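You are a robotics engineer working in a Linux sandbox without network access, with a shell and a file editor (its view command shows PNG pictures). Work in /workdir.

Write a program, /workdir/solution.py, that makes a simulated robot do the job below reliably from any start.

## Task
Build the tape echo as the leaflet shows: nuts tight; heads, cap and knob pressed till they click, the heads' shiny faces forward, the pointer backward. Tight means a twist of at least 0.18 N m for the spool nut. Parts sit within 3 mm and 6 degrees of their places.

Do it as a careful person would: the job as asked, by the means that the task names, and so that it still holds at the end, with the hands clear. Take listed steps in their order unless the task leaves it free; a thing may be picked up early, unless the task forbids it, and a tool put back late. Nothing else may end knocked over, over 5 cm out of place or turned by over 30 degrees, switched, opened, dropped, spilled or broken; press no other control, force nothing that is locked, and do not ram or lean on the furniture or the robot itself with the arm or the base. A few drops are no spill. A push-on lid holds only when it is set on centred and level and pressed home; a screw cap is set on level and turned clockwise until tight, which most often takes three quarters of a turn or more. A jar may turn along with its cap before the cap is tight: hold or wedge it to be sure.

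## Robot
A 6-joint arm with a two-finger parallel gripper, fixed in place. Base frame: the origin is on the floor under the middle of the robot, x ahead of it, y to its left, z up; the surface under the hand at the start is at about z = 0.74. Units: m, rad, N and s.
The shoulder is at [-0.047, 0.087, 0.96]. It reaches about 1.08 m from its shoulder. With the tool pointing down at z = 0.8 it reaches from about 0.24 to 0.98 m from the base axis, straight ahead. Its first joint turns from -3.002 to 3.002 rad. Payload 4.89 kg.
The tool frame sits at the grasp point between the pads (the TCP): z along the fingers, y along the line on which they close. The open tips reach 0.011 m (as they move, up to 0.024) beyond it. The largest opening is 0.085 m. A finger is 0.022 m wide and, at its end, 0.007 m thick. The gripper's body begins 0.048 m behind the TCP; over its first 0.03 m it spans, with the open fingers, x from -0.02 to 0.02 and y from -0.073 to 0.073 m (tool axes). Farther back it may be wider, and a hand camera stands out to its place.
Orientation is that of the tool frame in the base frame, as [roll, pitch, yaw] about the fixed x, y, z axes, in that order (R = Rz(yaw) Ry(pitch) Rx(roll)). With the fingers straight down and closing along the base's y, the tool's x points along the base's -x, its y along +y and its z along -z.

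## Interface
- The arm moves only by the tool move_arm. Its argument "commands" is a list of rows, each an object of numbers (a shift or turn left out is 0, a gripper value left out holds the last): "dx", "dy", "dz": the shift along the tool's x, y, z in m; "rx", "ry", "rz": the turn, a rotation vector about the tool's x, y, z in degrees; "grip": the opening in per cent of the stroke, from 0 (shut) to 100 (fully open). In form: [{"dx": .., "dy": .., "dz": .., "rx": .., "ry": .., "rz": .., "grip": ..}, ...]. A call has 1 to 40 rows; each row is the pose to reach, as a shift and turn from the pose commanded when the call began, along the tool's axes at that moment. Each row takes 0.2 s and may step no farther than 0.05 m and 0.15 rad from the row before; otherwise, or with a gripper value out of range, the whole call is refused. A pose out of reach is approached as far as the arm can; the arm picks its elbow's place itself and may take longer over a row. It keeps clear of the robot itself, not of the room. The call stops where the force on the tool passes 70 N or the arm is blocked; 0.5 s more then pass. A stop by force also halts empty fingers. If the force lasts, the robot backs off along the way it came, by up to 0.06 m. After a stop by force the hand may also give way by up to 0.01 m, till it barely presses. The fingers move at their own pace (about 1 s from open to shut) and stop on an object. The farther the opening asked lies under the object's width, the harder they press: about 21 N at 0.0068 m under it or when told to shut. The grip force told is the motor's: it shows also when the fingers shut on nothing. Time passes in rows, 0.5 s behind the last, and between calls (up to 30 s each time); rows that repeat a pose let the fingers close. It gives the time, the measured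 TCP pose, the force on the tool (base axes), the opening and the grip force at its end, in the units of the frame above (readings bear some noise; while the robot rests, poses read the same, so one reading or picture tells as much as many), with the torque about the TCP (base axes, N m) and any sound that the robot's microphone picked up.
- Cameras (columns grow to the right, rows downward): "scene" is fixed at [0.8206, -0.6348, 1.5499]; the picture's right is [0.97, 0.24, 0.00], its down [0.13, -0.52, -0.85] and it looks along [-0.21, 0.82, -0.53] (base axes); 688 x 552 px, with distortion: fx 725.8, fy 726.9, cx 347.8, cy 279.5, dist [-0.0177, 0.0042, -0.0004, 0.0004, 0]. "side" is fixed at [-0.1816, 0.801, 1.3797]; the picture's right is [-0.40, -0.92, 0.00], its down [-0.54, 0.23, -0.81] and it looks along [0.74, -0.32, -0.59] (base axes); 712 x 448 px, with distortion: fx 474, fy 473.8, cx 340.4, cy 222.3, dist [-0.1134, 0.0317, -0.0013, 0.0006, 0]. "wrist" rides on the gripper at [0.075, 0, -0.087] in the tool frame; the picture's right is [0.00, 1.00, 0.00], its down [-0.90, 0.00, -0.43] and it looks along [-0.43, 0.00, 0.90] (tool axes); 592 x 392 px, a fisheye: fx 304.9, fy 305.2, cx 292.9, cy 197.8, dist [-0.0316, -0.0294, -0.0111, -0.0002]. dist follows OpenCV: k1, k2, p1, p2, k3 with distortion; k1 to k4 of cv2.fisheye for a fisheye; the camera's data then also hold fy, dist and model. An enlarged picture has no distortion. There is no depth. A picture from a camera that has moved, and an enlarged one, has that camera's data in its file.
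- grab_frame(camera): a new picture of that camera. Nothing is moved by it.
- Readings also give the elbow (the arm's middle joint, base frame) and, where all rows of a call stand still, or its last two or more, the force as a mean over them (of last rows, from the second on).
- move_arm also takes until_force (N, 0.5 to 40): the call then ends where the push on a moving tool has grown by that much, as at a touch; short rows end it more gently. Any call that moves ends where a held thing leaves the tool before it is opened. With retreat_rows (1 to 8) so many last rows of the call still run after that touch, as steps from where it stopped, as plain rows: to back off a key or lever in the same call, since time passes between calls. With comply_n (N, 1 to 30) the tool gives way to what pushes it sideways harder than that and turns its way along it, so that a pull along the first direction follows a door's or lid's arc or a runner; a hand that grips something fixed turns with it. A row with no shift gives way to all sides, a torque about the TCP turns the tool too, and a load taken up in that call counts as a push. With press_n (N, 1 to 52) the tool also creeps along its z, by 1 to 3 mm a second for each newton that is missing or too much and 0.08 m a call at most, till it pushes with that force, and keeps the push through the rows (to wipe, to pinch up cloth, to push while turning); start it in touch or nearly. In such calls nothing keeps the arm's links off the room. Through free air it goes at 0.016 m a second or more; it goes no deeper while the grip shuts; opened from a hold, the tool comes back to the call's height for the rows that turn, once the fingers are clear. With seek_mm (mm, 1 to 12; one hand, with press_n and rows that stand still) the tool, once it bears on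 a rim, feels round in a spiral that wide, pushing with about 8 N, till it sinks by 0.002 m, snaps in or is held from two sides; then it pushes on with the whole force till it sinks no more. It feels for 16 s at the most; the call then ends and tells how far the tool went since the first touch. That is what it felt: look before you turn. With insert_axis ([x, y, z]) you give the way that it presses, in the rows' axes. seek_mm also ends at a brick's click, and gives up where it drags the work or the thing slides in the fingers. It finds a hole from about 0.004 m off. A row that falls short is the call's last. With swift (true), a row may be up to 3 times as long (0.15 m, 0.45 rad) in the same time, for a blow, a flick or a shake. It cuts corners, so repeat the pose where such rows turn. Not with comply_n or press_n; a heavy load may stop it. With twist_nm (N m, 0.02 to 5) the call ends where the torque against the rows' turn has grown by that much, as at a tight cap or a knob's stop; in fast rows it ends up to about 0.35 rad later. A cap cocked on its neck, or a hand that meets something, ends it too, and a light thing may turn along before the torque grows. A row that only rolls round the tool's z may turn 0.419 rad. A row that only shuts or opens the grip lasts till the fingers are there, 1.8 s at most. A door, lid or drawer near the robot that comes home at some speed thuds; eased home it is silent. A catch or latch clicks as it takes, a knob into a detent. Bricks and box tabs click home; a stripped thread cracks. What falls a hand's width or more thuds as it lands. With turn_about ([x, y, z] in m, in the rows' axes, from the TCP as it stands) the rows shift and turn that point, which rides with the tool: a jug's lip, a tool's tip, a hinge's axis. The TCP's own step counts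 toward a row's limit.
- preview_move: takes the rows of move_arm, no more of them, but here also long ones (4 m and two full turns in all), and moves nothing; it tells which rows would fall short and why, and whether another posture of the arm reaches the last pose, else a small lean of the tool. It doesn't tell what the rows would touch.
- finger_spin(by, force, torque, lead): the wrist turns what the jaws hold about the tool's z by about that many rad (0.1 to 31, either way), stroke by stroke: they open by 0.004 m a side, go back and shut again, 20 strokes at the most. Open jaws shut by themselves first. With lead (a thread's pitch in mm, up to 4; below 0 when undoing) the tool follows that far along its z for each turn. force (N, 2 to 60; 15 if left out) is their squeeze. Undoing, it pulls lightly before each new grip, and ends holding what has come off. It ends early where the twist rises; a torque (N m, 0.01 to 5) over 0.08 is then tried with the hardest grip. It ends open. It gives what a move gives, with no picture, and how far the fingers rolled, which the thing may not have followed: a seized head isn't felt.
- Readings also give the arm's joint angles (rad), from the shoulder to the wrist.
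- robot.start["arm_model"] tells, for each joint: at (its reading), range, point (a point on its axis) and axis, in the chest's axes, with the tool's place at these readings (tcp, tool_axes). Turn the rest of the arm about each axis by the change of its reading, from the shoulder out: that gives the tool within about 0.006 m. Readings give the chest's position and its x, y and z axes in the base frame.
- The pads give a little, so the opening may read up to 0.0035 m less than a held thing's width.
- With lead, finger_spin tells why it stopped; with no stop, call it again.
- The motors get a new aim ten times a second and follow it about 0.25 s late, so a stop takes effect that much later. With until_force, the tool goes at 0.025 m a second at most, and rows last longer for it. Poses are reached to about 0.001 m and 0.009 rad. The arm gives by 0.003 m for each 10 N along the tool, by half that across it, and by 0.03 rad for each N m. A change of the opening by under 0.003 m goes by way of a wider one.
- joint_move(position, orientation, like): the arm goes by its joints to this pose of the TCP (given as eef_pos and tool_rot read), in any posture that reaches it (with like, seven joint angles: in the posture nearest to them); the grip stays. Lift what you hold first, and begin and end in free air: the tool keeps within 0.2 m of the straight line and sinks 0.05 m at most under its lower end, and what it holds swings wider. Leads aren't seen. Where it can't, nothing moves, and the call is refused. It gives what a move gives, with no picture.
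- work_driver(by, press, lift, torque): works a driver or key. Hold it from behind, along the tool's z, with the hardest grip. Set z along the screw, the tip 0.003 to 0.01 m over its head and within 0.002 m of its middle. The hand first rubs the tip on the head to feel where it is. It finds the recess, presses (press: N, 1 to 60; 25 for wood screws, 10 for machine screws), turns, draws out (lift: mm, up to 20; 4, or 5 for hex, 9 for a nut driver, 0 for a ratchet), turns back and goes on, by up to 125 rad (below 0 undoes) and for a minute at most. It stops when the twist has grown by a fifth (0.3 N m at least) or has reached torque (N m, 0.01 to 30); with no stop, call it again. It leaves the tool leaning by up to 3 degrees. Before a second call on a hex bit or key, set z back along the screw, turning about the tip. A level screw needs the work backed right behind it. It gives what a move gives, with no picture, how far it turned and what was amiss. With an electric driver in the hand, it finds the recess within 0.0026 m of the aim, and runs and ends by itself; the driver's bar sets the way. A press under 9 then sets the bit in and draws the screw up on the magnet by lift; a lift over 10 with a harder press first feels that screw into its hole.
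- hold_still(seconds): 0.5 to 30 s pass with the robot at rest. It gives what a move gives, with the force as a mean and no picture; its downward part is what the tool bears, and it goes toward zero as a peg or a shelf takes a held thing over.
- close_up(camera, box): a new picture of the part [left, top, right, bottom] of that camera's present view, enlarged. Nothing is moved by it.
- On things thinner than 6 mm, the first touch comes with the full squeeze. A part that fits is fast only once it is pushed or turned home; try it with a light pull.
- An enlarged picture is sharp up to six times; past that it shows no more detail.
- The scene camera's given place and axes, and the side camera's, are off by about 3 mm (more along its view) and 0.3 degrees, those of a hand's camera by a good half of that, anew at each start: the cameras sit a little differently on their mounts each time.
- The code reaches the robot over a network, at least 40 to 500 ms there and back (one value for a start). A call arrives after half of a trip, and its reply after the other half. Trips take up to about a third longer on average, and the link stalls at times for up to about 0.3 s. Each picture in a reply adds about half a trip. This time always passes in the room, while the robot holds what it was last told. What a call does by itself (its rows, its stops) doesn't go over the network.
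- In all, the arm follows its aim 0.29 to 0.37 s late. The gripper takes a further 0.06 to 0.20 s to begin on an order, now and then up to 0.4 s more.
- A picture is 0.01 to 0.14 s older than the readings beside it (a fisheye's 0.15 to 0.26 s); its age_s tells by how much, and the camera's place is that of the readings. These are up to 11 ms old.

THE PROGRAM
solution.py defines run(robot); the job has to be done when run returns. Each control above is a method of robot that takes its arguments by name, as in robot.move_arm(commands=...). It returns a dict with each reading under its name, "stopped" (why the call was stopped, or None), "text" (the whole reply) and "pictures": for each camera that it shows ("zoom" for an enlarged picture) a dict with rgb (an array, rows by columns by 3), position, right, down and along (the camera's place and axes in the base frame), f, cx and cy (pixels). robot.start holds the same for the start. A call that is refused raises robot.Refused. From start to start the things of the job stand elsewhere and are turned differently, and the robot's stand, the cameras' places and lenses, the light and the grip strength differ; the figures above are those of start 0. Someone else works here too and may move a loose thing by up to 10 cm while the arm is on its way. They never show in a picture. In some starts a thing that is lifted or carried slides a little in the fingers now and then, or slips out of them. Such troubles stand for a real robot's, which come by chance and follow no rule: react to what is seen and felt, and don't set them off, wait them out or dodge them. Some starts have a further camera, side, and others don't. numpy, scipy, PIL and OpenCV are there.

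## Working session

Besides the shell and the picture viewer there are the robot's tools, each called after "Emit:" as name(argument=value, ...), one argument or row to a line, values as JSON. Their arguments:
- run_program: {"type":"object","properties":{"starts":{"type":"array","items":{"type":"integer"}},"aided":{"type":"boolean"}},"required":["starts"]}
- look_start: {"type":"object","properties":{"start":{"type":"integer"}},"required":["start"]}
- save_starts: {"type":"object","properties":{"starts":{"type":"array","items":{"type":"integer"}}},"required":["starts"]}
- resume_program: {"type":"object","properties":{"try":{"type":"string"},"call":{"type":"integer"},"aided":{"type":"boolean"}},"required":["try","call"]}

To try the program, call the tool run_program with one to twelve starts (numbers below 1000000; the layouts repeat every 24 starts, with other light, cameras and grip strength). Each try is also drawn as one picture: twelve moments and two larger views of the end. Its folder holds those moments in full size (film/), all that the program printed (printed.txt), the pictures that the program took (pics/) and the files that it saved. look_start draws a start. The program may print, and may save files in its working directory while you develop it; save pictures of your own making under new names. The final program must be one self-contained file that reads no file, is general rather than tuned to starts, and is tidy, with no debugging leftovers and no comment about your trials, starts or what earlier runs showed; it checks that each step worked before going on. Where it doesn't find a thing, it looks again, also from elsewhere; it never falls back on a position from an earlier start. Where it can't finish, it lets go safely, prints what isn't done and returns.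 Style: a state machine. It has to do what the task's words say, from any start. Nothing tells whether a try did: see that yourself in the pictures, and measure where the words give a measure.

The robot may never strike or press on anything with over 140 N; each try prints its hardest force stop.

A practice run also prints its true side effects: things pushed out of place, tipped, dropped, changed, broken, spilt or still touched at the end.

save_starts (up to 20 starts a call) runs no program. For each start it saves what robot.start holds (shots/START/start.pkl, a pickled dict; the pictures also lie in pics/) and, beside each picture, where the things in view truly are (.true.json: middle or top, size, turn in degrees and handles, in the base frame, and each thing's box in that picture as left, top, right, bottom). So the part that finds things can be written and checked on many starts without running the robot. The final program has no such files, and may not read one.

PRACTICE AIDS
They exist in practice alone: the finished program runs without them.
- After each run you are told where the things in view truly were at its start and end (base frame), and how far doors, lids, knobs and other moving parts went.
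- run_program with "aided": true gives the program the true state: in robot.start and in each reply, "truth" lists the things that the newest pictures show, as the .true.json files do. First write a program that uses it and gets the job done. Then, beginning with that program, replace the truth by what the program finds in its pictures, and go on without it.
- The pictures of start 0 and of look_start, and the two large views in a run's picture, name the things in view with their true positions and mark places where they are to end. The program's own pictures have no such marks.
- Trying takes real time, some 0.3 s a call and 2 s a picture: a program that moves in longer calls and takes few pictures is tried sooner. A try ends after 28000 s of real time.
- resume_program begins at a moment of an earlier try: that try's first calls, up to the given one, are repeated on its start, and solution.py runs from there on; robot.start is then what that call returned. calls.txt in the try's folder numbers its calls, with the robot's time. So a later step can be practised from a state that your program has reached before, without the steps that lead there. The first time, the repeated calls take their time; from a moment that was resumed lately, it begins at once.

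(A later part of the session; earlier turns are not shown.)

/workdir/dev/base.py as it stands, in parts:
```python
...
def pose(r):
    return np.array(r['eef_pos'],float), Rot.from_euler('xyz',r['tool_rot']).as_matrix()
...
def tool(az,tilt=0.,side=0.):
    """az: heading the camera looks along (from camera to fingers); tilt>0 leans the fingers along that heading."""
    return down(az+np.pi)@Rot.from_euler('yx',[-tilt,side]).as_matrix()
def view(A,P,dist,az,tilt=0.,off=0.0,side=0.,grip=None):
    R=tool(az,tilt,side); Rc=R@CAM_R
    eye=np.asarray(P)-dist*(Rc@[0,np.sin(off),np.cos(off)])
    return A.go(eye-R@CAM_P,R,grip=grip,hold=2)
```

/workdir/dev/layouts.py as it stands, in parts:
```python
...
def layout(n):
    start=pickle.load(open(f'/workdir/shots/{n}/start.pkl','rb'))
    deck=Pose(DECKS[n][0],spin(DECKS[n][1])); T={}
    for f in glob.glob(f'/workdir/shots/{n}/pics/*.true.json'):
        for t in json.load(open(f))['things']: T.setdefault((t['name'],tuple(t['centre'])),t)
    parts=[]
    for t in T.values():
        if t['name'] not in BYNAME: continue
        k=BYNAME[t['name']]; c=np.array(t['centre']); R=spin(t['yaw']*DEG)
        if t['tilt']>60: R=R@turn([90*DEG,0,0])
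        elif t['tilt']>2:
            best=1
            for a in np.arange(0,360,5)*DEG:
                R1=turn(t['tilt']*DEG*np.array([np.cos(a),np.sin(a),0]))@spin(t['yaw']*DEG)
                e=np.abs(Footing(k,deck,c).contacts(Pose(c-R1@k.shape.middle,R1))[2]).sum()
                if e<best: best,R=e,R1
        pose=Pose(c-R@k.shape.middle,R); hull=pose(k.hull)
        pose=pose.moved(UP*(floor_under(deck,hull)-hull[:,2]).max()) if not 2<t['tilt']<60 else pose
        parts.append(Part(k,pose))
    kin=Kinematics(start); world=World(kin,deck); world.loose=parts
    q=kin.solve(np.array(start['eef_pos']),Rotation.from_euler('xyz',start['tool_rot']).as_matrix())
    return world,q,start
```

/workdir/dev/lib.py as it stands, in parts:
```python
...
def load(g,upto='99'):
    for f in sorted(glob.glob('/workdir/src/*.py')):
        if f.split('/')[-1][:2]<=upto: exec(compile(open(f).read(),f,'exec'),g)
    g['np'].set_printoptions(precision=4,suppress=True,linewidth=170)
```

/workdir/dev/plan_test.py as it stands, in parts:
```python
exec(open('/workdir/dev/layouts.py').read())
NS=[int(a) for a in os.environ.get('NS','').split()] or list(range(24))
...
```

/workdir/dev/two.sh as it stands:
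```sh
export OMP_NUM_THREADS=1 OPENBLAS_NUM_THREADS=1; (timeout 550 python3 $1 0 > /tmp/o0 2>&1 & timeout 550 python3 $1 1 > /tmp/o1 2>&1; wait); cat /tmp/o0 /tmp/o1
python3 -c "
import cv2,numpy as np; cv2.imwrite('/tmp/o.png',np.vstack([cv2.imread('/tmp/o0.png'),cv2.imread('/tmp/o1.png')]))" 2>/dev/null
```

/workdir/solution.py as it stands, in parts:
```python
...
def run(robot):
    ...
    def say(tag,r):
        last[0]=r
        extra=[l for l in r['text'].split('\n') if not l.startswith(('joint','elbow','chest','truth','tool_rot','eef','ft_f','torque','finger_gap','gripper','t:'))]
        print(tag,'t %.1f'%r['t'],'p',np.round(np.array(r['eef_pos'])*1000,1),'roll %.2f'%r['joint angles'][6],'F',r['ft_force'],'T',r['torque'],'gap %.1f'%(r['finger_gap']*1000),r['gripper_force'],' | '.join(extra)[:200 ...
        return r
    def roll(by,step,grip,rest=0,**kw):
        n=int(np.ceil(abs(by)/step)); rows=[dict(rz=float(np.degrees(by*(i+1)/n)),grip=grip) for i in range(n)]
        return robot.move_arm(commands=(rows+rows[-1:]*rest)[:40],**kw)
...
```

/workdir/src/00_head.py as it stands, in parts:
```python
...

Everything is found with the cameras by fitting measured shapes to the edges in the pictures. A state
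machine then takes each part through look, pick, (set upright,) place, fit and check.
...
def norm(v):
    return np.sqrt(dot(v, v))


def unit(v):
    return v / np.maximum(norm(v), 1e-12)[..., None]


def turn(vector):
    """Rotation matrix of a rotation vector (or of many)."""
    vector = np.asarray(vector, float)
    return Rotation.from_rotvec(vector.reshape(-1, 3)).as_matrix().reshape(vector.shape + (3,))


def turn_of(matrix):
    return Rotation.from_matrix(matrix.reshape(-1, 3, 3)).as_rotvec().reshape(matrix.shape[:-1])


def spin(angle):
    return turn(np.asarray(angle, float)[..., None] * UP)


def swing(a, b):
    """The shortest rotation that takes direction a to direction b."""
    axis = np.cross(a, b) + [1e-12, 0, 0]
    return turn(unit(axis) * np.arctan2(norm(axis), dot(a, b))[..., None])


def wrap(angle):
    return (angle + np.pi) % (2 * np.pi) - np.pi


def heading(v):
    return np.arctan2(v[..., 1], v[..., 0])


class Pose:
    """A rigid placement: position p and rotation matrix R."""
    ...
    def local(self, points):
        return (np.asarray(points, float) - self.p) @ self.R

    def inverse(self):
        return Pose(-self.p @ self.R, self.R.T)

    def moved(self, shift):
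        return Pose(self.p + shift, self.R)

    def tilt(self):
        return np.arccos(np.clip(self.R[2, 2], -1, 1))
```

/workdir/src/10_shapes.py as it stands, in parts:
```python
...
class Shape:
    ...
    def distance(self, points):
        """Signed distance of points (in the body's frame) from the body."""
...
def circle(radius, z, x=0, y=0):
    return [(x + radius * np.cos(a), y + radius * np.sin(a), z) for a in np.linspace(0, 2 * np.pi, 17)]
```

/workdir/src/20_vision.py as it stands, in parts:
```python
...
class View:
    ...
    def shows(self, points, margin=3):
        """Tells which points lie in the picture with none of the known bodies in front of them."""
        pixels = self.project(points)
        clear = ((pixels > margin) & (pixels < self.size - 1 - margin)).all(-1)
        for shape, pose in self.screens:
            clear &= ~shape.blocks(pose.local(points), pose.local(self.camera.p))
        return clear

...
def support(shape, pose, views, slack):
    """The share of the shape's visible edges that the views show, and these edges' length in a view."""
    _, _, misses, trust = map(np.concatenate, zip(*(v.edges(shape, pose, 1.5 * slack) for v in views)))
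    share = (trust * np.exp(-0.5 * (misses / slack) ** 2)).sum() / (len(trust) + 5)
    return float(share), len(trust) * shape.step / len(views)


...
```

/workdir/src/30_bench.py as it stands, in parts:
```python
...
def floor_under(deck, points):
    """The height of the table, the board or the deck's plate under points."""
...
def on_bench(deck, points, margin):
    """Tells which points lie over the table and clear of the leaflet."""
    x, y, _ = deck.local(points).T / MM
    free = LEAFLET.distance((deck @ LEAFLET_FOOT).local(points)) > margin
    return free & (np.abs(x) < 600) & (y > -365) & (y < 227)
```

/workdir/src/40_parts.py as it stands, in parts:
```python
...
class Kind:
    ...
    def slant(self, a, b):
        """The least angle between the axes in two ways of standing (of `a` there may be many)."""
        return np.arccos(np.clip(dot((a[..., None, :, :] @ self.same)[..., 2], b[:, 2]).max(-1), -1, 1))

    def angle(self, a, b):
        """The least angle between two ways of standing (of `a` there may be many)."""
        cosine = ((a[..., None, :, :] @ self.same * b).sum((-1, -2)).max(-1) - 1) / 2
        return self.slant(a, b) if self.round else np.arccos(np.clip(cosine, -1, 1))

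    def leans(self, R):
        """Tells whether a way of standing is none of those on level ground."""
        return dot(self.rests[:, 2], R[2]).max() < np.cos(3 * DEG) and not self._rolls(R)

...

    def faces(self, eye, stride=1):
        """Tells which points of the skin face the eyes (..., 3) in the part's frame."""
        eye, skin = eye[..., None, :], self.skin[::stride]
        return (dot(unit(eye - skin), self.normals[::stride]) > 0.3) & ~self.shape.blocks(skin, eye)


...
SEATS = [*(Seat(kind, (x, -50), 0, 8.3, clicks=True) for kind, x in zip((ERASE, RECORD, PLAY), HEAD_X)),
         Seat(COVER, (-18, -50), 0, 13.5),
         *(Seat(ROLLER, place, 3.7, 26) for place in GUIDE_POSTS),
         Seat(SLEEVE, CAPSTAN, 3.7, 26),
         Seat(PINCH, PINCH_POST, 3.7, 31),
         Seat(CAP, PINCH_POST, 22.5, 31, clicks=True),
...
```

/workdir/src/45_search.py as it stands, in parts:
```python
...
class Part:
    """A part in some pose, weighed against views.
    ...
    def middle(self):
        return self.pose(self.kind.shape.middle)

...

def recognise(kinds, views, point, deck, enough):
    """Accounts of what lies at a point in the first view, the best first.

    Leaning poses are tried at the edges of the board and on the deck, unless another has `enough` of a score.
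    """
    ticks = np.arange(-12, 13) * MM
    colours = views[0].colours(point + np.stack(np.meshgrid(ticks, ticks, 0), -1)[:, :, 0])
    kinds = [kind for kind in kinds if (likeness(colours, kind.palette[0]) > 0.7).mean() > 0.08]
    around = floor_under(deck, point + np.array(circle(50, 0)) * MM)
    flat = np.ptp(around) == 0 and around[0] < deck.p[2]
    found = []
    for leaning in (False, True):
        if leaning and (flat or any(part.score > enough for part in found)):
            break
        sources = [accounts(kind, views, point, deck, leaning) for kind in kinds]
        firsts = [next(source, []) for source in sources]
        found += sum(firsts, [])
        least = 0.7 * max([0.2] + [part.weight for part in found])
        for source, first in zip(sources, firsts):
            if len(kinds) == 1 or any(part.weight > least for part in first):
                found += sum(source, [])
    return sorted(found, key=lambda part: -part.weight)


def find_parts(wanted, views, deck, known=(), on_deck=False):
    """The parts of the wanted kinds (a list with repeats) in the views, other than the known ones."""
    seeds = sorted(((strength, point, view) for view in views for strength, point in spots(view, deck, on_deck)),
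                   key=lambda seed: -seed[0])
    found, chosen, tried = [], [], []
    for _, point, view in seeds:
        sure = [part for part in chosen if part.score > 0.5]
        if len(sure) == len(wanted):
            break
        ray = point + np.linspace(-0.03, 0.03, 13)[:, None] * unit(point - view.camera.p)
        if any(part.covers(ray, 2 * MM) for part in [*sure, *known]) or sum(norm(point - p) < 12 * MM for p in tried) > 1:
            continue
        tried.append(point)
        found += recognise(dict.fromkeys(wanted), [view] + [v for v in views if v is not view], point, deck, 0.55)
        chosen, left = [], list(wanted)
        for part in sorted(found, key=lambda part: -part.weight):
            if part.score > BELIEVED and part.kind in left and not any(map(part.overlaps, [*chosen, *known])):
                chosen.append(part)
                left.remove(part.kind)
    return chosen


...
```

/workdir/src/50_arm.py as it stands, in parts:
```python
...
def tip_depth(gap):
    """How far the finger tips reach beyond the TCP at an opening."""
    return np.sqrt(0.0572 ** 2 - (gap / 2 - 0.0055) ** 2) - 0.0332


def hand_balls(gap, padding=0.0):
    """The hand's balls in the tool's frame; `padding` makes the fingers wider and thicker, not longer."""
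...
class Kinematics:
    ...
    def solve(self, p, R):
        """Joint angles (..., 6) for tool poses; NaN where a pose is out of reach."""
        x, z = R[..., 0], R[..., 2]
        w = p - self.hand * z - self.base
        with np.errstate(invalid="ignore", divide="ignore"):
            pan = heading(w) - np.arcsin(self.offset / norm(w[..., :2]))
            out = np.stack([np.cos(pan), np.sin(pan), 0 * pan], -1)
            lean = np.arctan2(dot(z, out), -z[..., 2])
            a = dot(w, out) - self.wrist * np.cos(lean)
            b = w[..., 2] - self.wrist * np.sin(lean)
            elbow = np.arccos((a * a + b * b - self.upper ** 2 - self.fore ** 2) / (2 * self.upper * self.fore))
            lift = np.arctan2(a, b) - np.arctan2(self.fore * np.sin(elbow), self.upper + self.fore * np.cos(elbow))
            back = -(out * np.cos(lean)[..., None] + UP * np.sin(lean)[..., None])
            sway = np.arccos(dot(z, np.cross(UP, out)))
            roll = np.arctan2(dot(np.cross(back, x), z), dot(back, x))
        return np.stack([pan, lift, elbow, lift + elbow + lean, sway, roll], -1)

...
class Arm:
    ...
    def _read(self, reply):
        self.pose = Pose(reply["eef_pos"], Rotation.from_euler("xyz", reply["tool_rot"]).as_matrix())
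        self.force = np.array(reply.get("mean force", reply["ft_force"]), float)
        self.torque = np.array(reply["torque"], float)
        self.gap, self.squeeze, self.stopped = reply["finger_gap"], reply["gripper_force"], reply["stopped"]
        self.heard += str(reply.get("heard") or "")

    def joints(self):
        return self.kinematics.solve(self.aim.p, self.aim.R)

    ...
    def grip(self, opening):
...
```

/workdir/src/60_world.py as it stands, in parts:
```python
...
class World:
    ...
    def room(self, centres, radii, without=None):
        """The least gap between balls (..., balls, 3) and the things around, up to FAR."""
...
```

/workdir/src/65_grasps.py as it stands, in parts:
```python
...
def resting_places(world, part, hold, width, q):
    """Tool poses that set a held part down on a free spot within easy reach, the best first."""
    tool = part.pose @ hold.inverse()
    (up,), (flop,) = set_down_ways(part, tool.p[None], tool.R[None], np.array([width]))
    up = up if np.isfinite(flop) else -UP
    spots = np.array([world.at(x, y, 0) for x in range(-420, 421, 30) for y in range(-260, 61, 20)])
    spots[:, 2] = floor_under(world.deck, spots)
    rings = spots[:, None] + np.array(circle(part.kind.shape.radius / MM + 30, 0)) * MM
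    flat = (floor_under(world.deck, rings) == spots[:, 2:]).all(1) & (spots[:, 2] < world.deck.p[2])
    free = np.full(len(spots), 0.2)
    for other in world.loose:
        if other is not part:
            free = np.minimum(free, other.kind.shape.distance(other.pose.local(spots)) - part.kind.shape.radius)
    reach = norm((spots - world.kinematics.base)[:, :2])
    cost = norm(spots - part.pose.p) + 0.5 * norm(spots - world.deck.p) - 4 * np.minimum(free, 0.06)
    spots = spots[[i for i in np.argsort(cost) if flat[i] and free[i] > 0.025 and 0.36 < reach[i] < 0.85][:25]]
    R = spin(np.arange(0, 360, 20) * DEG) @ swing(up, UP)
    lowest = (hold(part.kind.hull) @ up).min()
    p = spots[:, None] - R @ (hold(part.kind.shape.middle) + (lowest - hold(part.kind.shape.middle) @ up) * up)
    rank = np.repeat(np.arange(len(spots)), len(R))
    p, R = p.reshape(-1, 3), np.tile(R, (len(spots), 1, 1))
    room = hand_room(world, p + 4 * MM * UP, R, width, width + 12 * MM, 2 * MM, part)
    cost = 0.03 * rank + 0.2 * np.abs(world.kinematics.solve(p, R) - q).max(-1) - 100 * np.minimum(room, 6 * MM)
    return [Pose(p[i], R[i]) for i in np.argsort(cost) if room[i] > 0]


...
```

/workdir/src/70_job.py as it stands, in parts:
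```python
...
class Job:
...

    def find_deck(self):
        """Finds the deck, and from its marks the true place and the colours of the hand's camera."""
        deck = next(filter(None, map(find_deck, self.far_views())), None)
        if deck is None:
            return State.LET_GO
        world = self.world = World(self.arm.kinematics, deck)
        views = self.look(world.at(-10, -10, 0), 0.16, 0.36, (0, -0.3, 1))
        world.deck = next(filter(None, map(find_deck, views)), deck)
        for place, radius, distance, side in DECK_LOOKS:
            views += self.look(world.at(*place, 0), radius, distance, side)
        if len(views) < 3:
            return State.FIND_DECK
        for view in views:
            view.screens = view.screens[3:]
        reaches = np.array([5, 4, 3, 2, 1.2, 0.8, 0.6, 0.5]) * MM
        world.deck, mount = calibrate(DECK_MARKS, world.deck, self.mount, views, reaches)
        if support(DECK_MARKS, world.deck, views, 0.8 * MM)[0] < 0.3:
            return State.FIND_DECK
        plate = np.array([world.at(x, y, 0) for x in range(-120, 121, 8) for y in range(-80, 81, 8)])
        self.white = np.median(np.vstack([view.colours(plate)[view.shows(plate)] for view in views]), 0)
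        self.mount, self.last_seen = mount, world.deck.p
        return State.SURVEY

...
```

```bash
cd /workdir && python3 - <<'E'
s=open('/workdir/src/40_parts.py').read()
old=s[s.index("        return dot(self.rests[:, 2], R[2])"):s.index("    def faces(self")]
s=s.replace(old,'''        rolls = len(self.shape.cylinders) and abs(R[2, 2]) < np.sin(3 * DEG)
        return np.abs(R[2]).max() < np.cos(3 * DEG) and not rolls

''')
open('/workdir/src/40_parts.py','w').write(s)
E
cat > dev/mock.py <<'E'
# kinematic stand-in for the robot with truth-fed vision: exercises the state machine only
exec(open('/workdir/dev/layouts.py').read())
class Mock:
    class Refused(Exception): pass
    def __init__(s,n,slip=0,shove=0,seed=0):
        s.w,_,s.start=layout(n); s.parts=s.w.loose; s.rng=np.random.default_rng(seed+n); s.slip,s.shove=slip,shove
        s.cmd=Pose(s.start['eef_pos'],Rotation.from_euler('xyz',s.start['tool_rot']).as_matrix()); s.gap=s.want=.085; s.held=None; s.calls=s.rows=s.pics=0; s.hits=[]; s.clicked=set(); s.state=''; s.turned={}
    def reply(s,stopped=None,heard=None):
        return {'eef_pos':s.cmd.p+s.rng.normal(0,.0002,3),'tool_rot':Rotation.from_matrix(s.cmd.R).as_euler('xyz'),'ft_force':[0,0,0],'torque':[0,0,0],'finger_gap':s.gap,'gripper_force':0,'stopped':stopped,'heard':heard,'text':'','t':0}
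    def seat_of(s,part):
        for seat in SEATS:
            if seat.kind is part.kind and norm((s.w.deck(seat.place.p)-part.middle())[:2])<.002 and part.kind.slant(part.pose.R,np.eye(3))<5*DEG: return seat
    def low(s,part):
        seat=s.seat_of(part); h=part.pose(part.kind.hull)
        if seat: return h[:,2].min()-s.w.deck(seat.place.p)[2]-(max(0,.007-s.turned.get(part,0)/6283) if seat.screws else 0)
        return (h[:,2]-floor_under(s.w.deck,h)).min()
    def drop(s,part,wild=False):
        k=part.kind; mid=part.middle()
        if not s.seat_of(part):
            if wild:
                for _ in range(500):
                    m=mid+np.r_[s.rng.normal(0,.05,2),0]; ring=m+np.array(circle(k.shape.radius/MM+3,0))*MM
                    R=spin(s.rng.uniform(0,6.3))@k.rests[s.rng.integers(len(k.rests))]
                    if np.ptp(floor_under(s.w.deck,ring))==0 and on_bench(s.w.deck,ring-UP*(m[2]-.76),0).all() and all(o is part or norm((o.middle()-m)[:2])>o.kind.shape.radius+k.shape.radius for o in s.parts) and POSTS.distance(s.w.deck.local(m)*(1,1,0)+.003*UP)>k.shape.radius: break
                mid=m
            else:
                R=part.pose.R; up=R[2]; i=np.abs(up*(1,1,1.3)).argmax(); a=R[:,i]*np.sign(up[i])
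                if len(k.shape.cylinders) and i!=2: a=unit(UP-R[:,2]*R[2,2])
                R=swing(a,UP)@R
            part.pose=Pose(mid-R@k.shape.middle,R)
        part.pose=part.pose.moved(-UP*s.low(part)); s.held=None
    def move_arm(s,commands,until_force=None,press_n=None,twist_nm=None,**kw):
        s.calls+=1; base=prev=s.cmd; poses=[]; assert 1<=len(commands)<=40
        for r in commands:
            p=base@Pose([r.get(k,0) for k in('dx','dy','dz')],turn([r.get(k,0)*DEG for k in('rx','ry','rz')])); d=prev.inverse()@p; rv=turn_of(d.R)
            assert norm(d.p)<=.05 and norm(rv)<=(.419 if norm(d.p)<1e-6 and norm(rv[:2])<1e-5 else .15),('step',s.state,d.p,rv)
            poses.append(p); prev=p
        heard=None
        for r,p in zip(commands,poses):
            s.rows+=1
            if not np.isfinite(s.w.kinematics.solve(p.p,p.R)).all(): s.hits.append((s.state,'reach')); return s.reply('out of reach')
            last=s.cmd; s.cmd=p; s.want=r.get('grip',s.want/.00085)*.00085
            if s.held and s.want>s.gap: s.drop(s.held)
            if not s.held:
                for part in s.parts:
                    h=p.local(part.pose(part.kind.hull)); i=(np.abs(h[:,0])<.011)&(h[:,2]<tip_depth(s.gap)-.0005)&(h[:,2]>-.015)&(np.abs(h[:,1])<s.gap/2+.001)
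                    if i.any() and s.want<np.ptp(h[i,1]) and s.want<s.gap:
                        s.held=part; s.gap=np.ptp(h[i,1]); s.hold=(p.inverse()@part.pose).moved([0,-(h[i,1].max()+h[i,1].min())/2,0]); break
                else: s.gap=s.want
            if s.held:
                s.held.pose=p@s.hold; low=s.low(s.held); seat=s.seat_of(s.held)
                if twist_nm and seat:
                    s.turned[s.held]=s.turned.get(s.held,0)+turn_of(last.R.T@p.R)[2]
                    if s.turned[s.held]>44: return s.reply('twist')
                elif low<-.0005 and p.p[2]<last.p[2]-1e-4:
                    s.cmd=p.moved(-low*UP); s.held.pose=s.cmd@s.hold
                    if not until_force: s.hits.append((s.state,'held part down',round(low*1000,1)))
                    return s.reply('force','snap' if seat and seat.clicks else None)
                if low>.01 and s.rng.random()<s.slip: part=s.held; s.drop(part,True); s.gap=s.want; print('   mock: slip',part.kind.name,(s.w.deck.local(part.middle())/MM).round(),round(part.pose.tilt()/DEG)); return s.reply('left the tool')
            b=hand_balls(s.gap); room=s.w.room(p(b[:,:3])[None],b[:,3],s.held)[0]
            if room<-.0012: s.hits.append((s.state,round(room*1000,1)))
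            if not s.held and s.rng.random()<s.shove:
                part=min([o for o in s.parts if not s.seat_of(o)],key=lambda o:norm(o.middle()-p.p),default=None)
                if part and norm(part.middle()-p.p)>.1: s.drop(part,True); print('   mock: moved',part.kind.name,(s.w.deck.local(part.middle())/MM).round(),round(part.pose.tilt()/DEG))
        return s.reply()
    def close_up(s,camera,box):
        s.pics+=1; cam=s.cmd@CAMERA; lens=s.start['pictures']['wrist']; c=(np.array(box[:2])+box[2:])/2-(lens['cx'],lens['cy']); th=norm(c)/305
        R=cam.R@swing(UP,np.r_[np.sin(th)*unit(c),np.cos(th)]); f=20/np.tan(max(box[2]-box[0],box[3]-box[1])/610)
        return {'pictures':{'zoom':dict(rgb=np.zeros((40,40,3),'u1'),position=cam.p,right=R[:,0],down=R[:,1],along=R[:,2],f=f,cx=20,cy=20)}}
    def hold_still(s,seconds): s.calls+=1; return s.reply()
    def finger_spin(s,**kw):
        s.calls+=1
        if s.held: s.drop(s.held)
        s.gap=s.want=.034; return s.reply('twist')
def copy(part):
    p=Part(part.kind,part.pose); p.score=p.weight=.7; return p
def visible(part,views): return any(v.shows(part.pose(part.kind.hull[::20]),0).mean()>.5 for v in views)
def play(n,**kw):
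    m=Mock(n,**kw); G=globals()
    G['find_deck']=lambda v:m.w.deck; G['calibrate']=lambda sh,pose,mount,*a:(pose,mount); G['support']=lambda *a:(1,1)
    G['find_parts']=lambda wanted,views,deck,known=(),on_deck=False:[copy(p) for p in m.parts if p.kind in wanted and visible(p,views) and not any(map(p.overlaps,known)) and (on_deck or p.middle()[2]<deck.p[2])]
    G['recognise']=lambda kinds,views,point,deck,e:[copy(p) for p in m.parts if p.kind in kinds and norm(p.middle()-point)<p.kind.shape.radius]
    G['refit']=lambda kind,pose,views,deck,l:[copy(p) for p in m.parts if p.kind is kind and norm(p.middle()-pose(kind.shape.middle))<.004]
    G['in_hand']=lambda kind,tool,hold,view:copy(m.held) if m.held else Part(kind,tool@hold)
    G['on_post']=lambda seat,deck,views:next((copy(p) for p in m.parts if m.seat_of(p) is seat),Part(seat.kind,deck@seat.place))
    job=Job(m); trace=[]
    for st in State:
        if st is not State.END:
            def wrapped(f=getattr(job,st.name.lower()),st=st):
                m.state=(job.seat and job.seat.kind.name,st.name); trace.append(st.name[:5]); return f()
            setattr(job,st.name.lower(),wrapped)
    t0=time.time(); job.run()
    ok=sum(bool(m.seat_of(p)) and abs(m.low(p))<.001 and p.kind.angle(p.pose.R,m.w.deck.R)<6*DEG for p in m.parts)
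    print(n,'seated',ok,'calls',m.calls,'rows',m.rows,'pics',m.pics,'cpu %.0f'%(time.time()-t0),dict(collections.Counter(trace)) if ok<15 or os.environ.get('V') else '','HITS' if m.hits else '',m.hits[:4]); sys.stdout.flush()
    if ok<15: print(' '.join(trace[-60:]))
NS=[int(a) for a in os.environ.get('NS','').split()] or list(range(24))
for n in NS[int(sys.argv[1])::2]: play(n,slip=float(os.environ.get('SLIP',0)),shove=float(os.environ.get('SHOVE',0)),seed=int(os.environ.get('SEED',0)))
E
NS="0 2 12 14" V=1 sh dev/two.sh dev/mock.py
```

```text
0 seated 15 calls 267 rows 2204 pics 107 cpu 36 {'FIND_': 1, 'SURVE': 1, 'CHOOS': 16, 'INSPE': 17, 'PICK': 17, 'SET_D': 2, 'CARRY': 15, 'INSER': 15, 'CHECK': 15, 'SCREW': 2, 'REVIE': 1}  []
12 seated 15 calls 274 rows 2258 pics 111 cpu 47 {'FIND_': 1, 'SURVE': 1, 'CHOOS': 16, 'INSPE': 18, 'PICK': 18, 'CARRY': 15, 'INSER': 15, 'CHECK': 15, 'SET_D': 3, 'SCREW': 2, 'REVIE': 1}  []
2 seated 15 calls 266 rows 2192 pics 107 cpu 34 {'FIND_': 1, 'SURVE': 1, 'CHOOS': 16, 'INSPE': 17, 'PICK': 17, 'CARRY': 15, 'INSER': 15, 'CHECK': 15, 'SET_D': 2, 'SCREW': 2, 'REVIE': 1}  []
14 seated 15 calls 287 rows 2250 pics 114 cpu 50 {'FIND_': 1, 'SURVE': 1, 'CHOOS': 16, 'INSPE': 19, 'PICK': 19, 'SET_D': 4, 'CARRY': 15, 'INSER': 15, 'CHECK': 15, 'SCREW': 2, 'REVIE': 1}  []
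```

```bash
cd /workdir && cat > dev/hooks.py <<'E'


# ======== practice-only logging
import pickle, time, traceback
class Log:
    f=None; pk=None; job=None; truth={}; t0=time.time(); n=0; state=''; t=0
def say(*a):
    if Log.f is None: Log.f=open('log.txt','w')
    print(*a,file=Log.f,flush=True)
def keep(**d):
    if Log.pk is None: Log.pk=open('log.pkl','wb')
    pickle.dump(d,Log.pk); Log.pk.flush()
def PP(p): return None if p is None else (p.p,p.R)
def mm(v,n=1): return np.round(np.asarray(v)*1000,n).tolist()
def show(part):
    w=Log.job.world; m=part.middle(); s='%s sc %.2f w %.3f at %s tilt %.1f yaw %.1f'%(part.kind.name,part.score,part.weight,mm(w.deck.local(m)),part.pose.tilt()/DEG,heading(w.deck.R.T@part.pose.R[:,0])/DEG)
    T=[t for t in Log.truth if t['name']==part.kind.name]
    if T:
        t=min(T,key=lambda t:norm(m-t['centre'])); s+=' | err %s true tilt %s yaw %.0f'%(mm(m-t['centre']),t['tilt'],wrap(t['yaw']*DEG-heading(w.deck.R[:,0]))/DEG)
    return s
class Spy:
    def __init__(s,robot): s.r=robot; s.start=robot.start; s.Refused=robot.Refused
    def __getattr__(s,name):
        def call(**kw):
            try: r=getattr(s.r,name)(**kw)
            except s.Refused as e: say('    REFUSED',name,e); print('REFUSED',Log.state,str(e)[:200]); raise
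            if r.get('truth'): Log.truth=r['truth']
            if 'eef_pos' in r:
                Log.t=r['t']; w=Log.job.world; p=np.array(r['eef_pos']); o={k:(len(v) if k=='commands' else np.round(v,2).tolist()) for k,v in kw.items()}
                extra=[l[:110] for l in r['text'].split('\n') if not l.startswith(('joint','elbow','chest','truth','tool_rot','eef','ft_f','torque','finger_gap','gripper','t:','mean force'))]
                say('    %.1f'%r['t'],name[:5],*['%s=%s'%(k[:5],v) for k,v in o.items()],'->',mm(w.deck.local(p) if w else p),'F',r.get('mean force',r['ft_force']),'Tz',r['torque'][2],'gap %.1f'%(r['finger_gap']*1000),'g',r['gripper_force'],'q6 %.2f'%r['joint angles'][6],' | '.join(extra))
            elif 'zoom' in r['pictures']: Log.pic=r['pictures']['zoom']
            return r
        return call
def _wrap(owner,name,after):
    f=owner[name] if isinstance(owner,dict) else getattr(owner,name)
    def g(*a,**k):
        r=f(*a,**k); after(r,*a,**k); return r
    owner.__setitem__(name,g) if isinstance(owner,dict) else setattr(owner,name,g)
def _pic(view,job,point,radius,*a,**k):
    Log.n+=1; view.n=Log.n; w=job.world
    keep(what='pic',n=Log.n,state=Log.state,t=Log.t,pic=dict(Log.pic,rgb=cv2.imencode('.jpg',Log.pic['rgb'],[cv2.IMWRITE_JPEG_QUALITY,97])[1]),tool=PP(job.arm.pose),gap=job.arm.gap,mount=PP(job.mount),white=job.white,deck=PP(w.deck),point=point,truth=Log.truth,
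         hold=PP(job.hold),part=job.part and (job.part.kind.name,PP(job.part.pose)),seat=job.seat and SEATS.index(job.seat),loose=[(p.kind.name,PP(p.pose)) for p in w.loose],fitted=[(p.kind.name,PP(p.pose)) for p in w.fitted])
    say('    picture',Log.n)
def _res(tag,part):
    say('  ',tag,show(part)); keep(what='fit',n=Log.n,tag=tag,kind=part.kind.name,pose=PP(part.pose),score=part.score)
_wrap(Job,'picture',_pic)
_wrap(globals(),'find_parts',lambda r,*a,**k:[_res('found',p) for p in r])
_wrap(globals(),'on_post',lambda r,*a,**k:_res('on_post',r))
def _hand(r,kind,tool,hold,view):
    _res('in_hand',r); h=tool.inverse()@r.pose; say('     change',mm(h(kind.shape.middle)-hold(kind.shape.middle)),(turn_of(h.R@hold.R.T)/DEG).round(1).tolist())
_wrap(globals(),'in_hand',_hand)
def _rec(r,kinds,*a):
    if Log.state.startswith('INSPECT') and a[-1]==0.8: [_res('recognise',p) for p in r[:2]]
_wrap(globals(),'recognise',_rec)
_wrap(globals(),'refit',lambda r,*a:[_res('fresh',p) for p in r[:1] if Log.state.startswith('PICK')])
_wrap(globals(),'calibrate',lambda r,*a:say('   calibrated',r[0].p.round(4),heading(r[0].R[:,0])/DEG,mm(r[1].p),mm(turn_of(r[1].R)),[round(support(DECK_MARKS,r[0],[v],.8*MM)[0],2) for v in a[3]]))
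def _grasps(f):
    def g(world,part,*a,**k):
        for x in f(world,part,*a,**k):
            say('   grasp direct',x.direct,'tool tilt %.0f'%(np.arccos(min(1,-x.tool.R[2,2]))/DEG),'tip',mm(x.hold.inverse()(UP*tip_depth(x.width))),'width',mm(x.width),'open',mm(x.opening),'goal',mm(world.deck.local(x.tool.p))); yield x
    return g
grasps=_grasps(grasps)
def run(robot):
    job=Log.job=Job(Spy(robot)); trace=[]
    for st in State:
        if st is not State.END:
            def wrapped(f=getattr(job,st.name.lower()),st=st):
                Log.state='%s %s'%(st.name,job.seat.kind.name if job.seat else ''); say(Log.state,'[real %.0f s, robot %.0f s]'%(time.time()-Log.t0,Log.t))
                if st is State.CHOOSE: trace.append('|')
                else: trace.append(st.name[:3].lower() if st.name in 'INSPECT PICK CARRY INSERT CHECK'.split() else st.name)
                return f()
            setattr(job,st.name.lower(),wrapped)
    if 'prepare' in globals(): prepare(job,robot)
    try: job.run()
    except Exception: print(traceback.format_exc()[-900:]); say(traceback.format_exc())
    print(' '.join(trace).replace('ins pic car ins che','.').replace(' | ',' ')[-700:],'real %.0f s'%(time.time()-Log.t0))
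E
cat > dev/exp.py <<'E'
def prepare(job,robot):
    if round(robot.start['eef_pos'][0],3) in EARLY: job.todo=SEATS[10:]+SEATS[:10]
    count=[0]
    def tighten(width):
        arm=job.arm; R=job.robot; count[0]+=1
        for i in range(3): arm._read(R.hold_still(seconds=0.5))
        arm.grip(width+8*MM); arm.roll(-1.5-arm.joints()[5]); arm.grip(0)
        for i in range(6): arm.roll(0.04,0.021)
        arm.roll(0.5,0.05); arm.roll(0.3,0.05); arm.grip(width+8*MM)
        for tq in (0.25,) if count[0]==1 else (0.25,0.6):
            arm._read(R.finger_spin(by=1.0,force=20,torque=tq,lead=1.0)); arm.aim=arm.pose
        arm.opening=arm.gap; arm.grip(width+4*MM)
        return True
    job.tighten=tighten
E
python3 - <<'E'
import pickle
print('EARLY=',[round(pickle.load(open(f'/workdir/shots/{n}/start.pkl','rb'))['eef_pos'][0],3) for n in (0,9)],file=open('/workdir/dev/exp.py','a'))
E
cat > dev/build.sh <<'E'
cd /workdir; cat src/*.py "$@" > solution.py; python3 -c "import ast;ast.parse(open('solution.py').read())"; wc -l solution.py; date
E
sh dev/build.sh dev/hooks.py dev/exp.py; tail -1 solution.py
```

```text
1839 solution.py
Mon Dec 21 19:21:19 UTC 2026
EARLY= [0.203, 0.275]
```

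Emit:
run_program(
  starts=[0,9,2,17],
  aided=true,
)

```text
start 0: the program ran to its end; ended at 1167 s after 491 calls; force stops 0; side effects: none; picture: runs/017_start0/film.png
truly, at the start (base frame, m): head cover middle [0.418, 0.792, 0.761], turned 128.0 degrees; guide roller middle [0.898, 0.355, 0.76], turned 162.0 degrees; guide roller middle [0.816, 0.348, 0.76], turned -138.0 degrees; guide roller middle [0.663, 0.212, 0.748], turned -50.0 degrees; capstan sleeve middle [0.809, 0.173, 0.749], turned -30.0 degrees; pinch roller middle [0.733, 0.338, 0.76], turned -165.0 degrees; full spool middle [0.269, 0.676, 0.755], turned -151.0 degrees; empty spool middle [0.781, 0.414, 0.758], turned -45.0 degrees; erase head middle [0.593, 0.346, 0.756], turned 100.0 degrees; record head middle [0.504, 0.73, 0.762], turned 126.0 degrees; play head middle [0.499, 0.824, 0.75], turned -133.0 degrees; roller cap middle [0.837, 0.265, 0.759], turned 133.0 degrees; spool nut middle [0.535, 0.786, 0.746], turned -25.0 degrees; spool nut middle [0.528, 0.284, 0.746], turned -64.0 degrees; speed knob middle [0.878, 0.293, 0.761], turned 48.0 degrees
truly, at the end (base frame, m): head cover middle [0.557, 0.483, 0.816], turned 135.0 degrees; guide roller middle [0.676, 0.417, 0.814], turned 117.0 degrees; guide roller middle [0.49, 0.529, 0.814], turned -153.0 degrees; guide roller middle [0.517, 0.576, 0.814], turned 13.0 degrees; capstan sleeve middle [0.635, 0.443, 0.815], turned 22.0 degrees; pinch roller middle [0.617, 0.425, 0.814], turned -168.0 degrees; full spool middle [0.582, 0.592, 0.814], turned 152.0 degrees; empty spool middle [0.692, 0.482, 0.814], turned -31.0 degrees; erase head middle [0.535, 0.504, 0.813], turned -45.0 degrees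; record head middle [0.556, 0.482, 0.813], turned -45.0 degrees; play head middle [0.578, 0.461, 0.813], turned -45.0 degrees; roller cap middle [0.618, 0.425, 0.831], turned -177.0 degrees; spool nut middle [0.692, 0.483, 0.827], turned -88.0 degrees; spool nut middle [0.582, 0.593, 0.827], turned -107.0 degrees; speed knob middle [0.64, 0.54, 0.815], turned -44.0 degrees; tape echo deck middle [0.604, 0.505, 0.793], turned -45.0 degrees
truly, parts that move: sliding door slides from 0 (shut) to 970 (open) mm: 970 at the start, 970 to 970 on the way, 970 at the end
FIND_DECK SURVEY . . ins pic car ins SCREW che ins pic SET_DOWN ins pic car ins SCREW che . ins pic SET_DOWN . . . ins pic car car ins che . . . . . . REVIEW real 2252 s

start 9: the program ran to its end; ended at 1023 s after 456 calls; force stops 0; side effects: none; picture: runs/017_start9/film.png
truly, at the start (base frame, m): head cover middle [0.481, 0.552, 0.766], turned -45.0 degrees; guide roller middle [0.958, 0.297, 0.748], turned -170.0 degrees; guide roller middle [0.689, 0.162, 0.75], turned -74.0 degrees; guide roller middle [0.785, 0.197, 0.76], turned -78.0 degrees; capstan sleeve middle [0.976, 0.208, 0.761], turned 10.0 degrees; pinch roller middle [0.851, 0.162, 0.76], turned -3.0 degrees; full spool middle [0.583, 0.541, 0.758], turned -45.0 degrees; empty spool middle [0.883, 0.226, 0.758], turned -58.0 degrees; erase head middle [0.629, 0.21, 0.75], turned -176.0 degrees; record head middle [0.396, 0.51, 0.762], turned -89.0 degrees; play head middle [0.346, 0.522, 0.75], turned -160.0 degrees; roller cap middle [0.753, 0.09, 0.747], turned -170.0 degrees; spool nut middle [0.504, 0.616, 0.758], turned 56.0 degrees; spool nut middle [0.95, 0.073, 0.746], turned 43.0 degrees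; speed knob middle [0.908, 0.029, 0.749], turned 39.0 degrees
truly, at the end (base frame, m): head cover middle [0.627, 0.341, 0.816], turned -45.0 degrees; guide roller middle [0.746, 0.277, 0.814], turned -133.0 degrees; guide roller middle [0.588, 0.435, 0.814], turned 123.0 degrees; guide roller middle [0.561, 0.389, 0.814], turned -85.0 degrees; capstan sleeve middle [0.706, 0.302, 0.815], turned 64.0 degrees; pinch roller middle [0.689, 0.285, 0.814], turned -18.0 degrees; full spool middle [0.653, 0.453, 0.814], turned -49.0 degrees; empty spool middle [0.763, 0.342, 0.814], turned -65.0 degrees; erase head middle [0.606, 0.363, 0.813], turned -45.0 degrees; record head middle [0.627, 0.342, 0.813], turned -45.0 degrees; play head middle [0.648, 0.321, 0.813], turned -45.0 degrees; roller cap middle [0.689, 0.285, 0.831], turned -135.0 degrees; spool nut middle [0.653, 0.452, 0.827], turned 11.0 degrees; spool nut middle [0.763, 0.342, 0.827], turned 68.0 degrees; speed knob middle [0.711, 0.4, 0.815], turned -43.0 degrees; tape echo deck middle [0.675, 0.365, 0.793], turned -45.0 degrees
truly, parts that move: sliding door slides from 0 (shut) to 970 (open) mm: 970 at the start, 970 to 970 on the way, 970 at the end
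FIND_DECK SURVEY . . ins pic car ins SCREW che ins pic car ins SCREW che . . . . . . ins pic SET_DOWN . ins pic SET_DOWN . . . . REVIEW real 1964 s

start 2: the program ran to its end; ended at 1193 s after 445 calls; force stops 0; side effects: none; picture: runs/017_start2/film.png
truly, at the start (base frame, m): head cover middle [0.503, 0.779, 0.761], turned 81.0 degrees; guide roller middle [0.958, 0.317, 0.748], turned -58.0 degrees; guide roller middle [0.851, 0.134, 0.748], turned 4.0 degrees; guide roller middle [0.85, 0.188, 0.76], turned -40.0 degrees; capstan sleeve middle [0.72, 0.212, 0.748], turned -47.0 degrees; pinch roller middle [0.942, 0.195, 0.748], turned 56.0 degrees; full spool middle [0.548, 0.647, 0.758], turned -45.0 degrees; empty spool middle [0.823, 0.3, 0.758], turned -44.0 degrees; erase head middle [0.387, 0.654, 0.762], turned -143.0 degrees; record head middle [0.561, 0.363, 0.75], turned 93.0 degrees; play head middle [0.52, 0.588, 0.762], turned 99.0 degrees; roller cap middle [0.53, 0.407, 0.747], turned -16.0 degrees; spool nut middle [0.268, 0.487, 0.746], turned 23.0 degrees; spool nut middle [0.743, 0.141, 0.746], turned 82.0 degrees; speed knob middle [0.973, 0.25, 0.753], turned -145.0 degrees
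truly, at the end (base frame, m): head cover middle [0.593, 0.447, 0.816], turned 135.0 degrees; guide roller middle [0.553, 0.541, 0.814], turned 21.0 degrees; guide roller middle [0.711, 0.383, 0.814], turned 9.0 degrees; guide roller middle [0.526, 0.495, 0.814], turned -57.0 degrees; capstan sleeve middle [0.671, 0.408, 0.815], turned -28.0 degrees; pinch roller middle [0.653, 0.39, 0.814], turned 81.0 degrees; full spool middle [0.618, 0.558, 0.814], turned -49.0 degrees; empty spool middle [0.727, 0.448, 0.814], turned -28.0 degrees; erase head middle [0.571, 0.469, 0.813], turned -45.0 degrees; record head middle [0.592, 0.448, 0.813], turned -45.0 degrees; play head middle [0.613, 0.426, 0.813], turned -45.0 degrees; roller cap middle [0.654, 0.39, 0.831], turned -26.0 degrees; spool nut middle [0.728, 0.447, 0.827], turned -84.0 degrees; spool nut middle [0.618, 0.558, 0.827], turned 116.0 degrees; speed knob middle [0.676, 0.505, 0.815], turned -45.0 degrees; tape echo deck middle [0.64, 0.47, 0.793], turned -45.0 degrees
truly, parts that move: sliding door slides from 0 (shut) to 970 (open) mm: 970 at the start, 970 to 970 on the way, 970 at the end; iron heat dial turns from 0 (shut) to 270 (open) degrees: 0 at the start, 0 to 0 on the way, 0 at the end
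FIND_DECK SURVEY . . . . . . . ins pic SET_DOWN . . . . . ins pic car ins SCREW che ins pic car ins SCREW che ins pic SET_DOWN . REVIEW real 2045 s

start 17: the program ran to its end; ended at 1173 s after 527 calls; force stops 0; side effects: none; picture: runs/017_start17/film.png
truly, at the start (base frame, m): head cover middle [0.421, 0.673, 0.761], turned 148.0 degrees; guide roller middle [0.979, 0.247, 0.76], turned 131.0 degrees; guide roller middle [0.84, 0.078, 0.748], turned -140.0 degrees; guide roller middle [0.869, 0.309, 0.76], turned 162.0 degrees; capstan sleeve middle [0.961, 0.121, 0.749], turned 40.0 degrees; pinch roller middle [0.986, 0.319, 0.748], turned -112.0 degrees; full spool middle [0.535, 0.774, 0.746], turned 126.0 degrees; empty spool middle [0.691, 0.185, 0.746], turned 72.0 degrees; erase head middle [0.484, 0.718, 0.762], turned -165.0 degrees; record head middle [0.35, 0.662, 0.749], turned -156.0 degrees; play head middle [0.532, 0.651, 0.762], turned 54.0 degrees; roller cap middle [0.933, 0.258, 0.759], turned -5.0 degrees; spool nut middle [0.375, 0.588, 0.758], turned 168.0 degrees; spool nut middle [0.895, 0.112, 0.746], turned -29.0 degrees; speed knob middle [0.764, 0.122, 0.749], turned -156.0 degrees
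truly, at the end (base frame, m): head cover middle [0.628, 0.412, 0.816], turned 135.0 degrees; guide roller middle [0.587, 0.506, 0.814], turned -145.0 degrees; guide roller middle [0.745, 0.348, 0.814], turned -104.0 degrees; guide roller middle [0.56, 0.46, 0.814], turned 148.0 degrees; capstan sleeve middle [0.706, 0.373, 0.815], turned 85.0 degrees; pinch roller middle [0.688, 0.356, 0.814], turned -57.0 degrees; full spool middle [0.652, 0.523, 0.814], turned 106.0 degrees; empty spool middle [0.763, 0.413, 0.814], turned 76.0 degrees; erase head middle [0.606, 0.434, 0.813], turned -45.0 degrees; record head middle [0.627, 0.412, 0.813], turned -45.0 degrees; play head middle [0.648, 0.391, 0.813], turned -45.0 degrees; roller cap middle [0.688, 0.355, 0.831], turned -2.0 degrees; spool nut middle [0.652, 0.523, 0.827], turned 122.0 degrees; spool nut middle [0.763, 0.412, 0.827], turned -50.0 degrees; speed knob middle [0.71, 0.47, 0.815], turned -45.0 degrees; tape echo deck middle [0.675, 0.435, 0.793], turned -45.0 degrees
truly, parts that move: sliding door slides from 0 (shut) to 970 (open) mm: 970 at the start, 970 to 970 on the way, 970 at the end; iron heat dial turns from 0 (shut) to 270 (open) degrees: 0 at the start, 0 to 0 on the way, 0 at the end
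FIND_DECK SURVEY ins pic car car ins car ins car SET_DOWN . ins pic SET_DOWN SET_DOWN . ins pic car car ins car ins che ins pic car car ins che . . . . ins pic SET_DOWN . . . . ins pic car ins SCREW che ins pic car ins SCREW che . REVIEW real 2180 s
```

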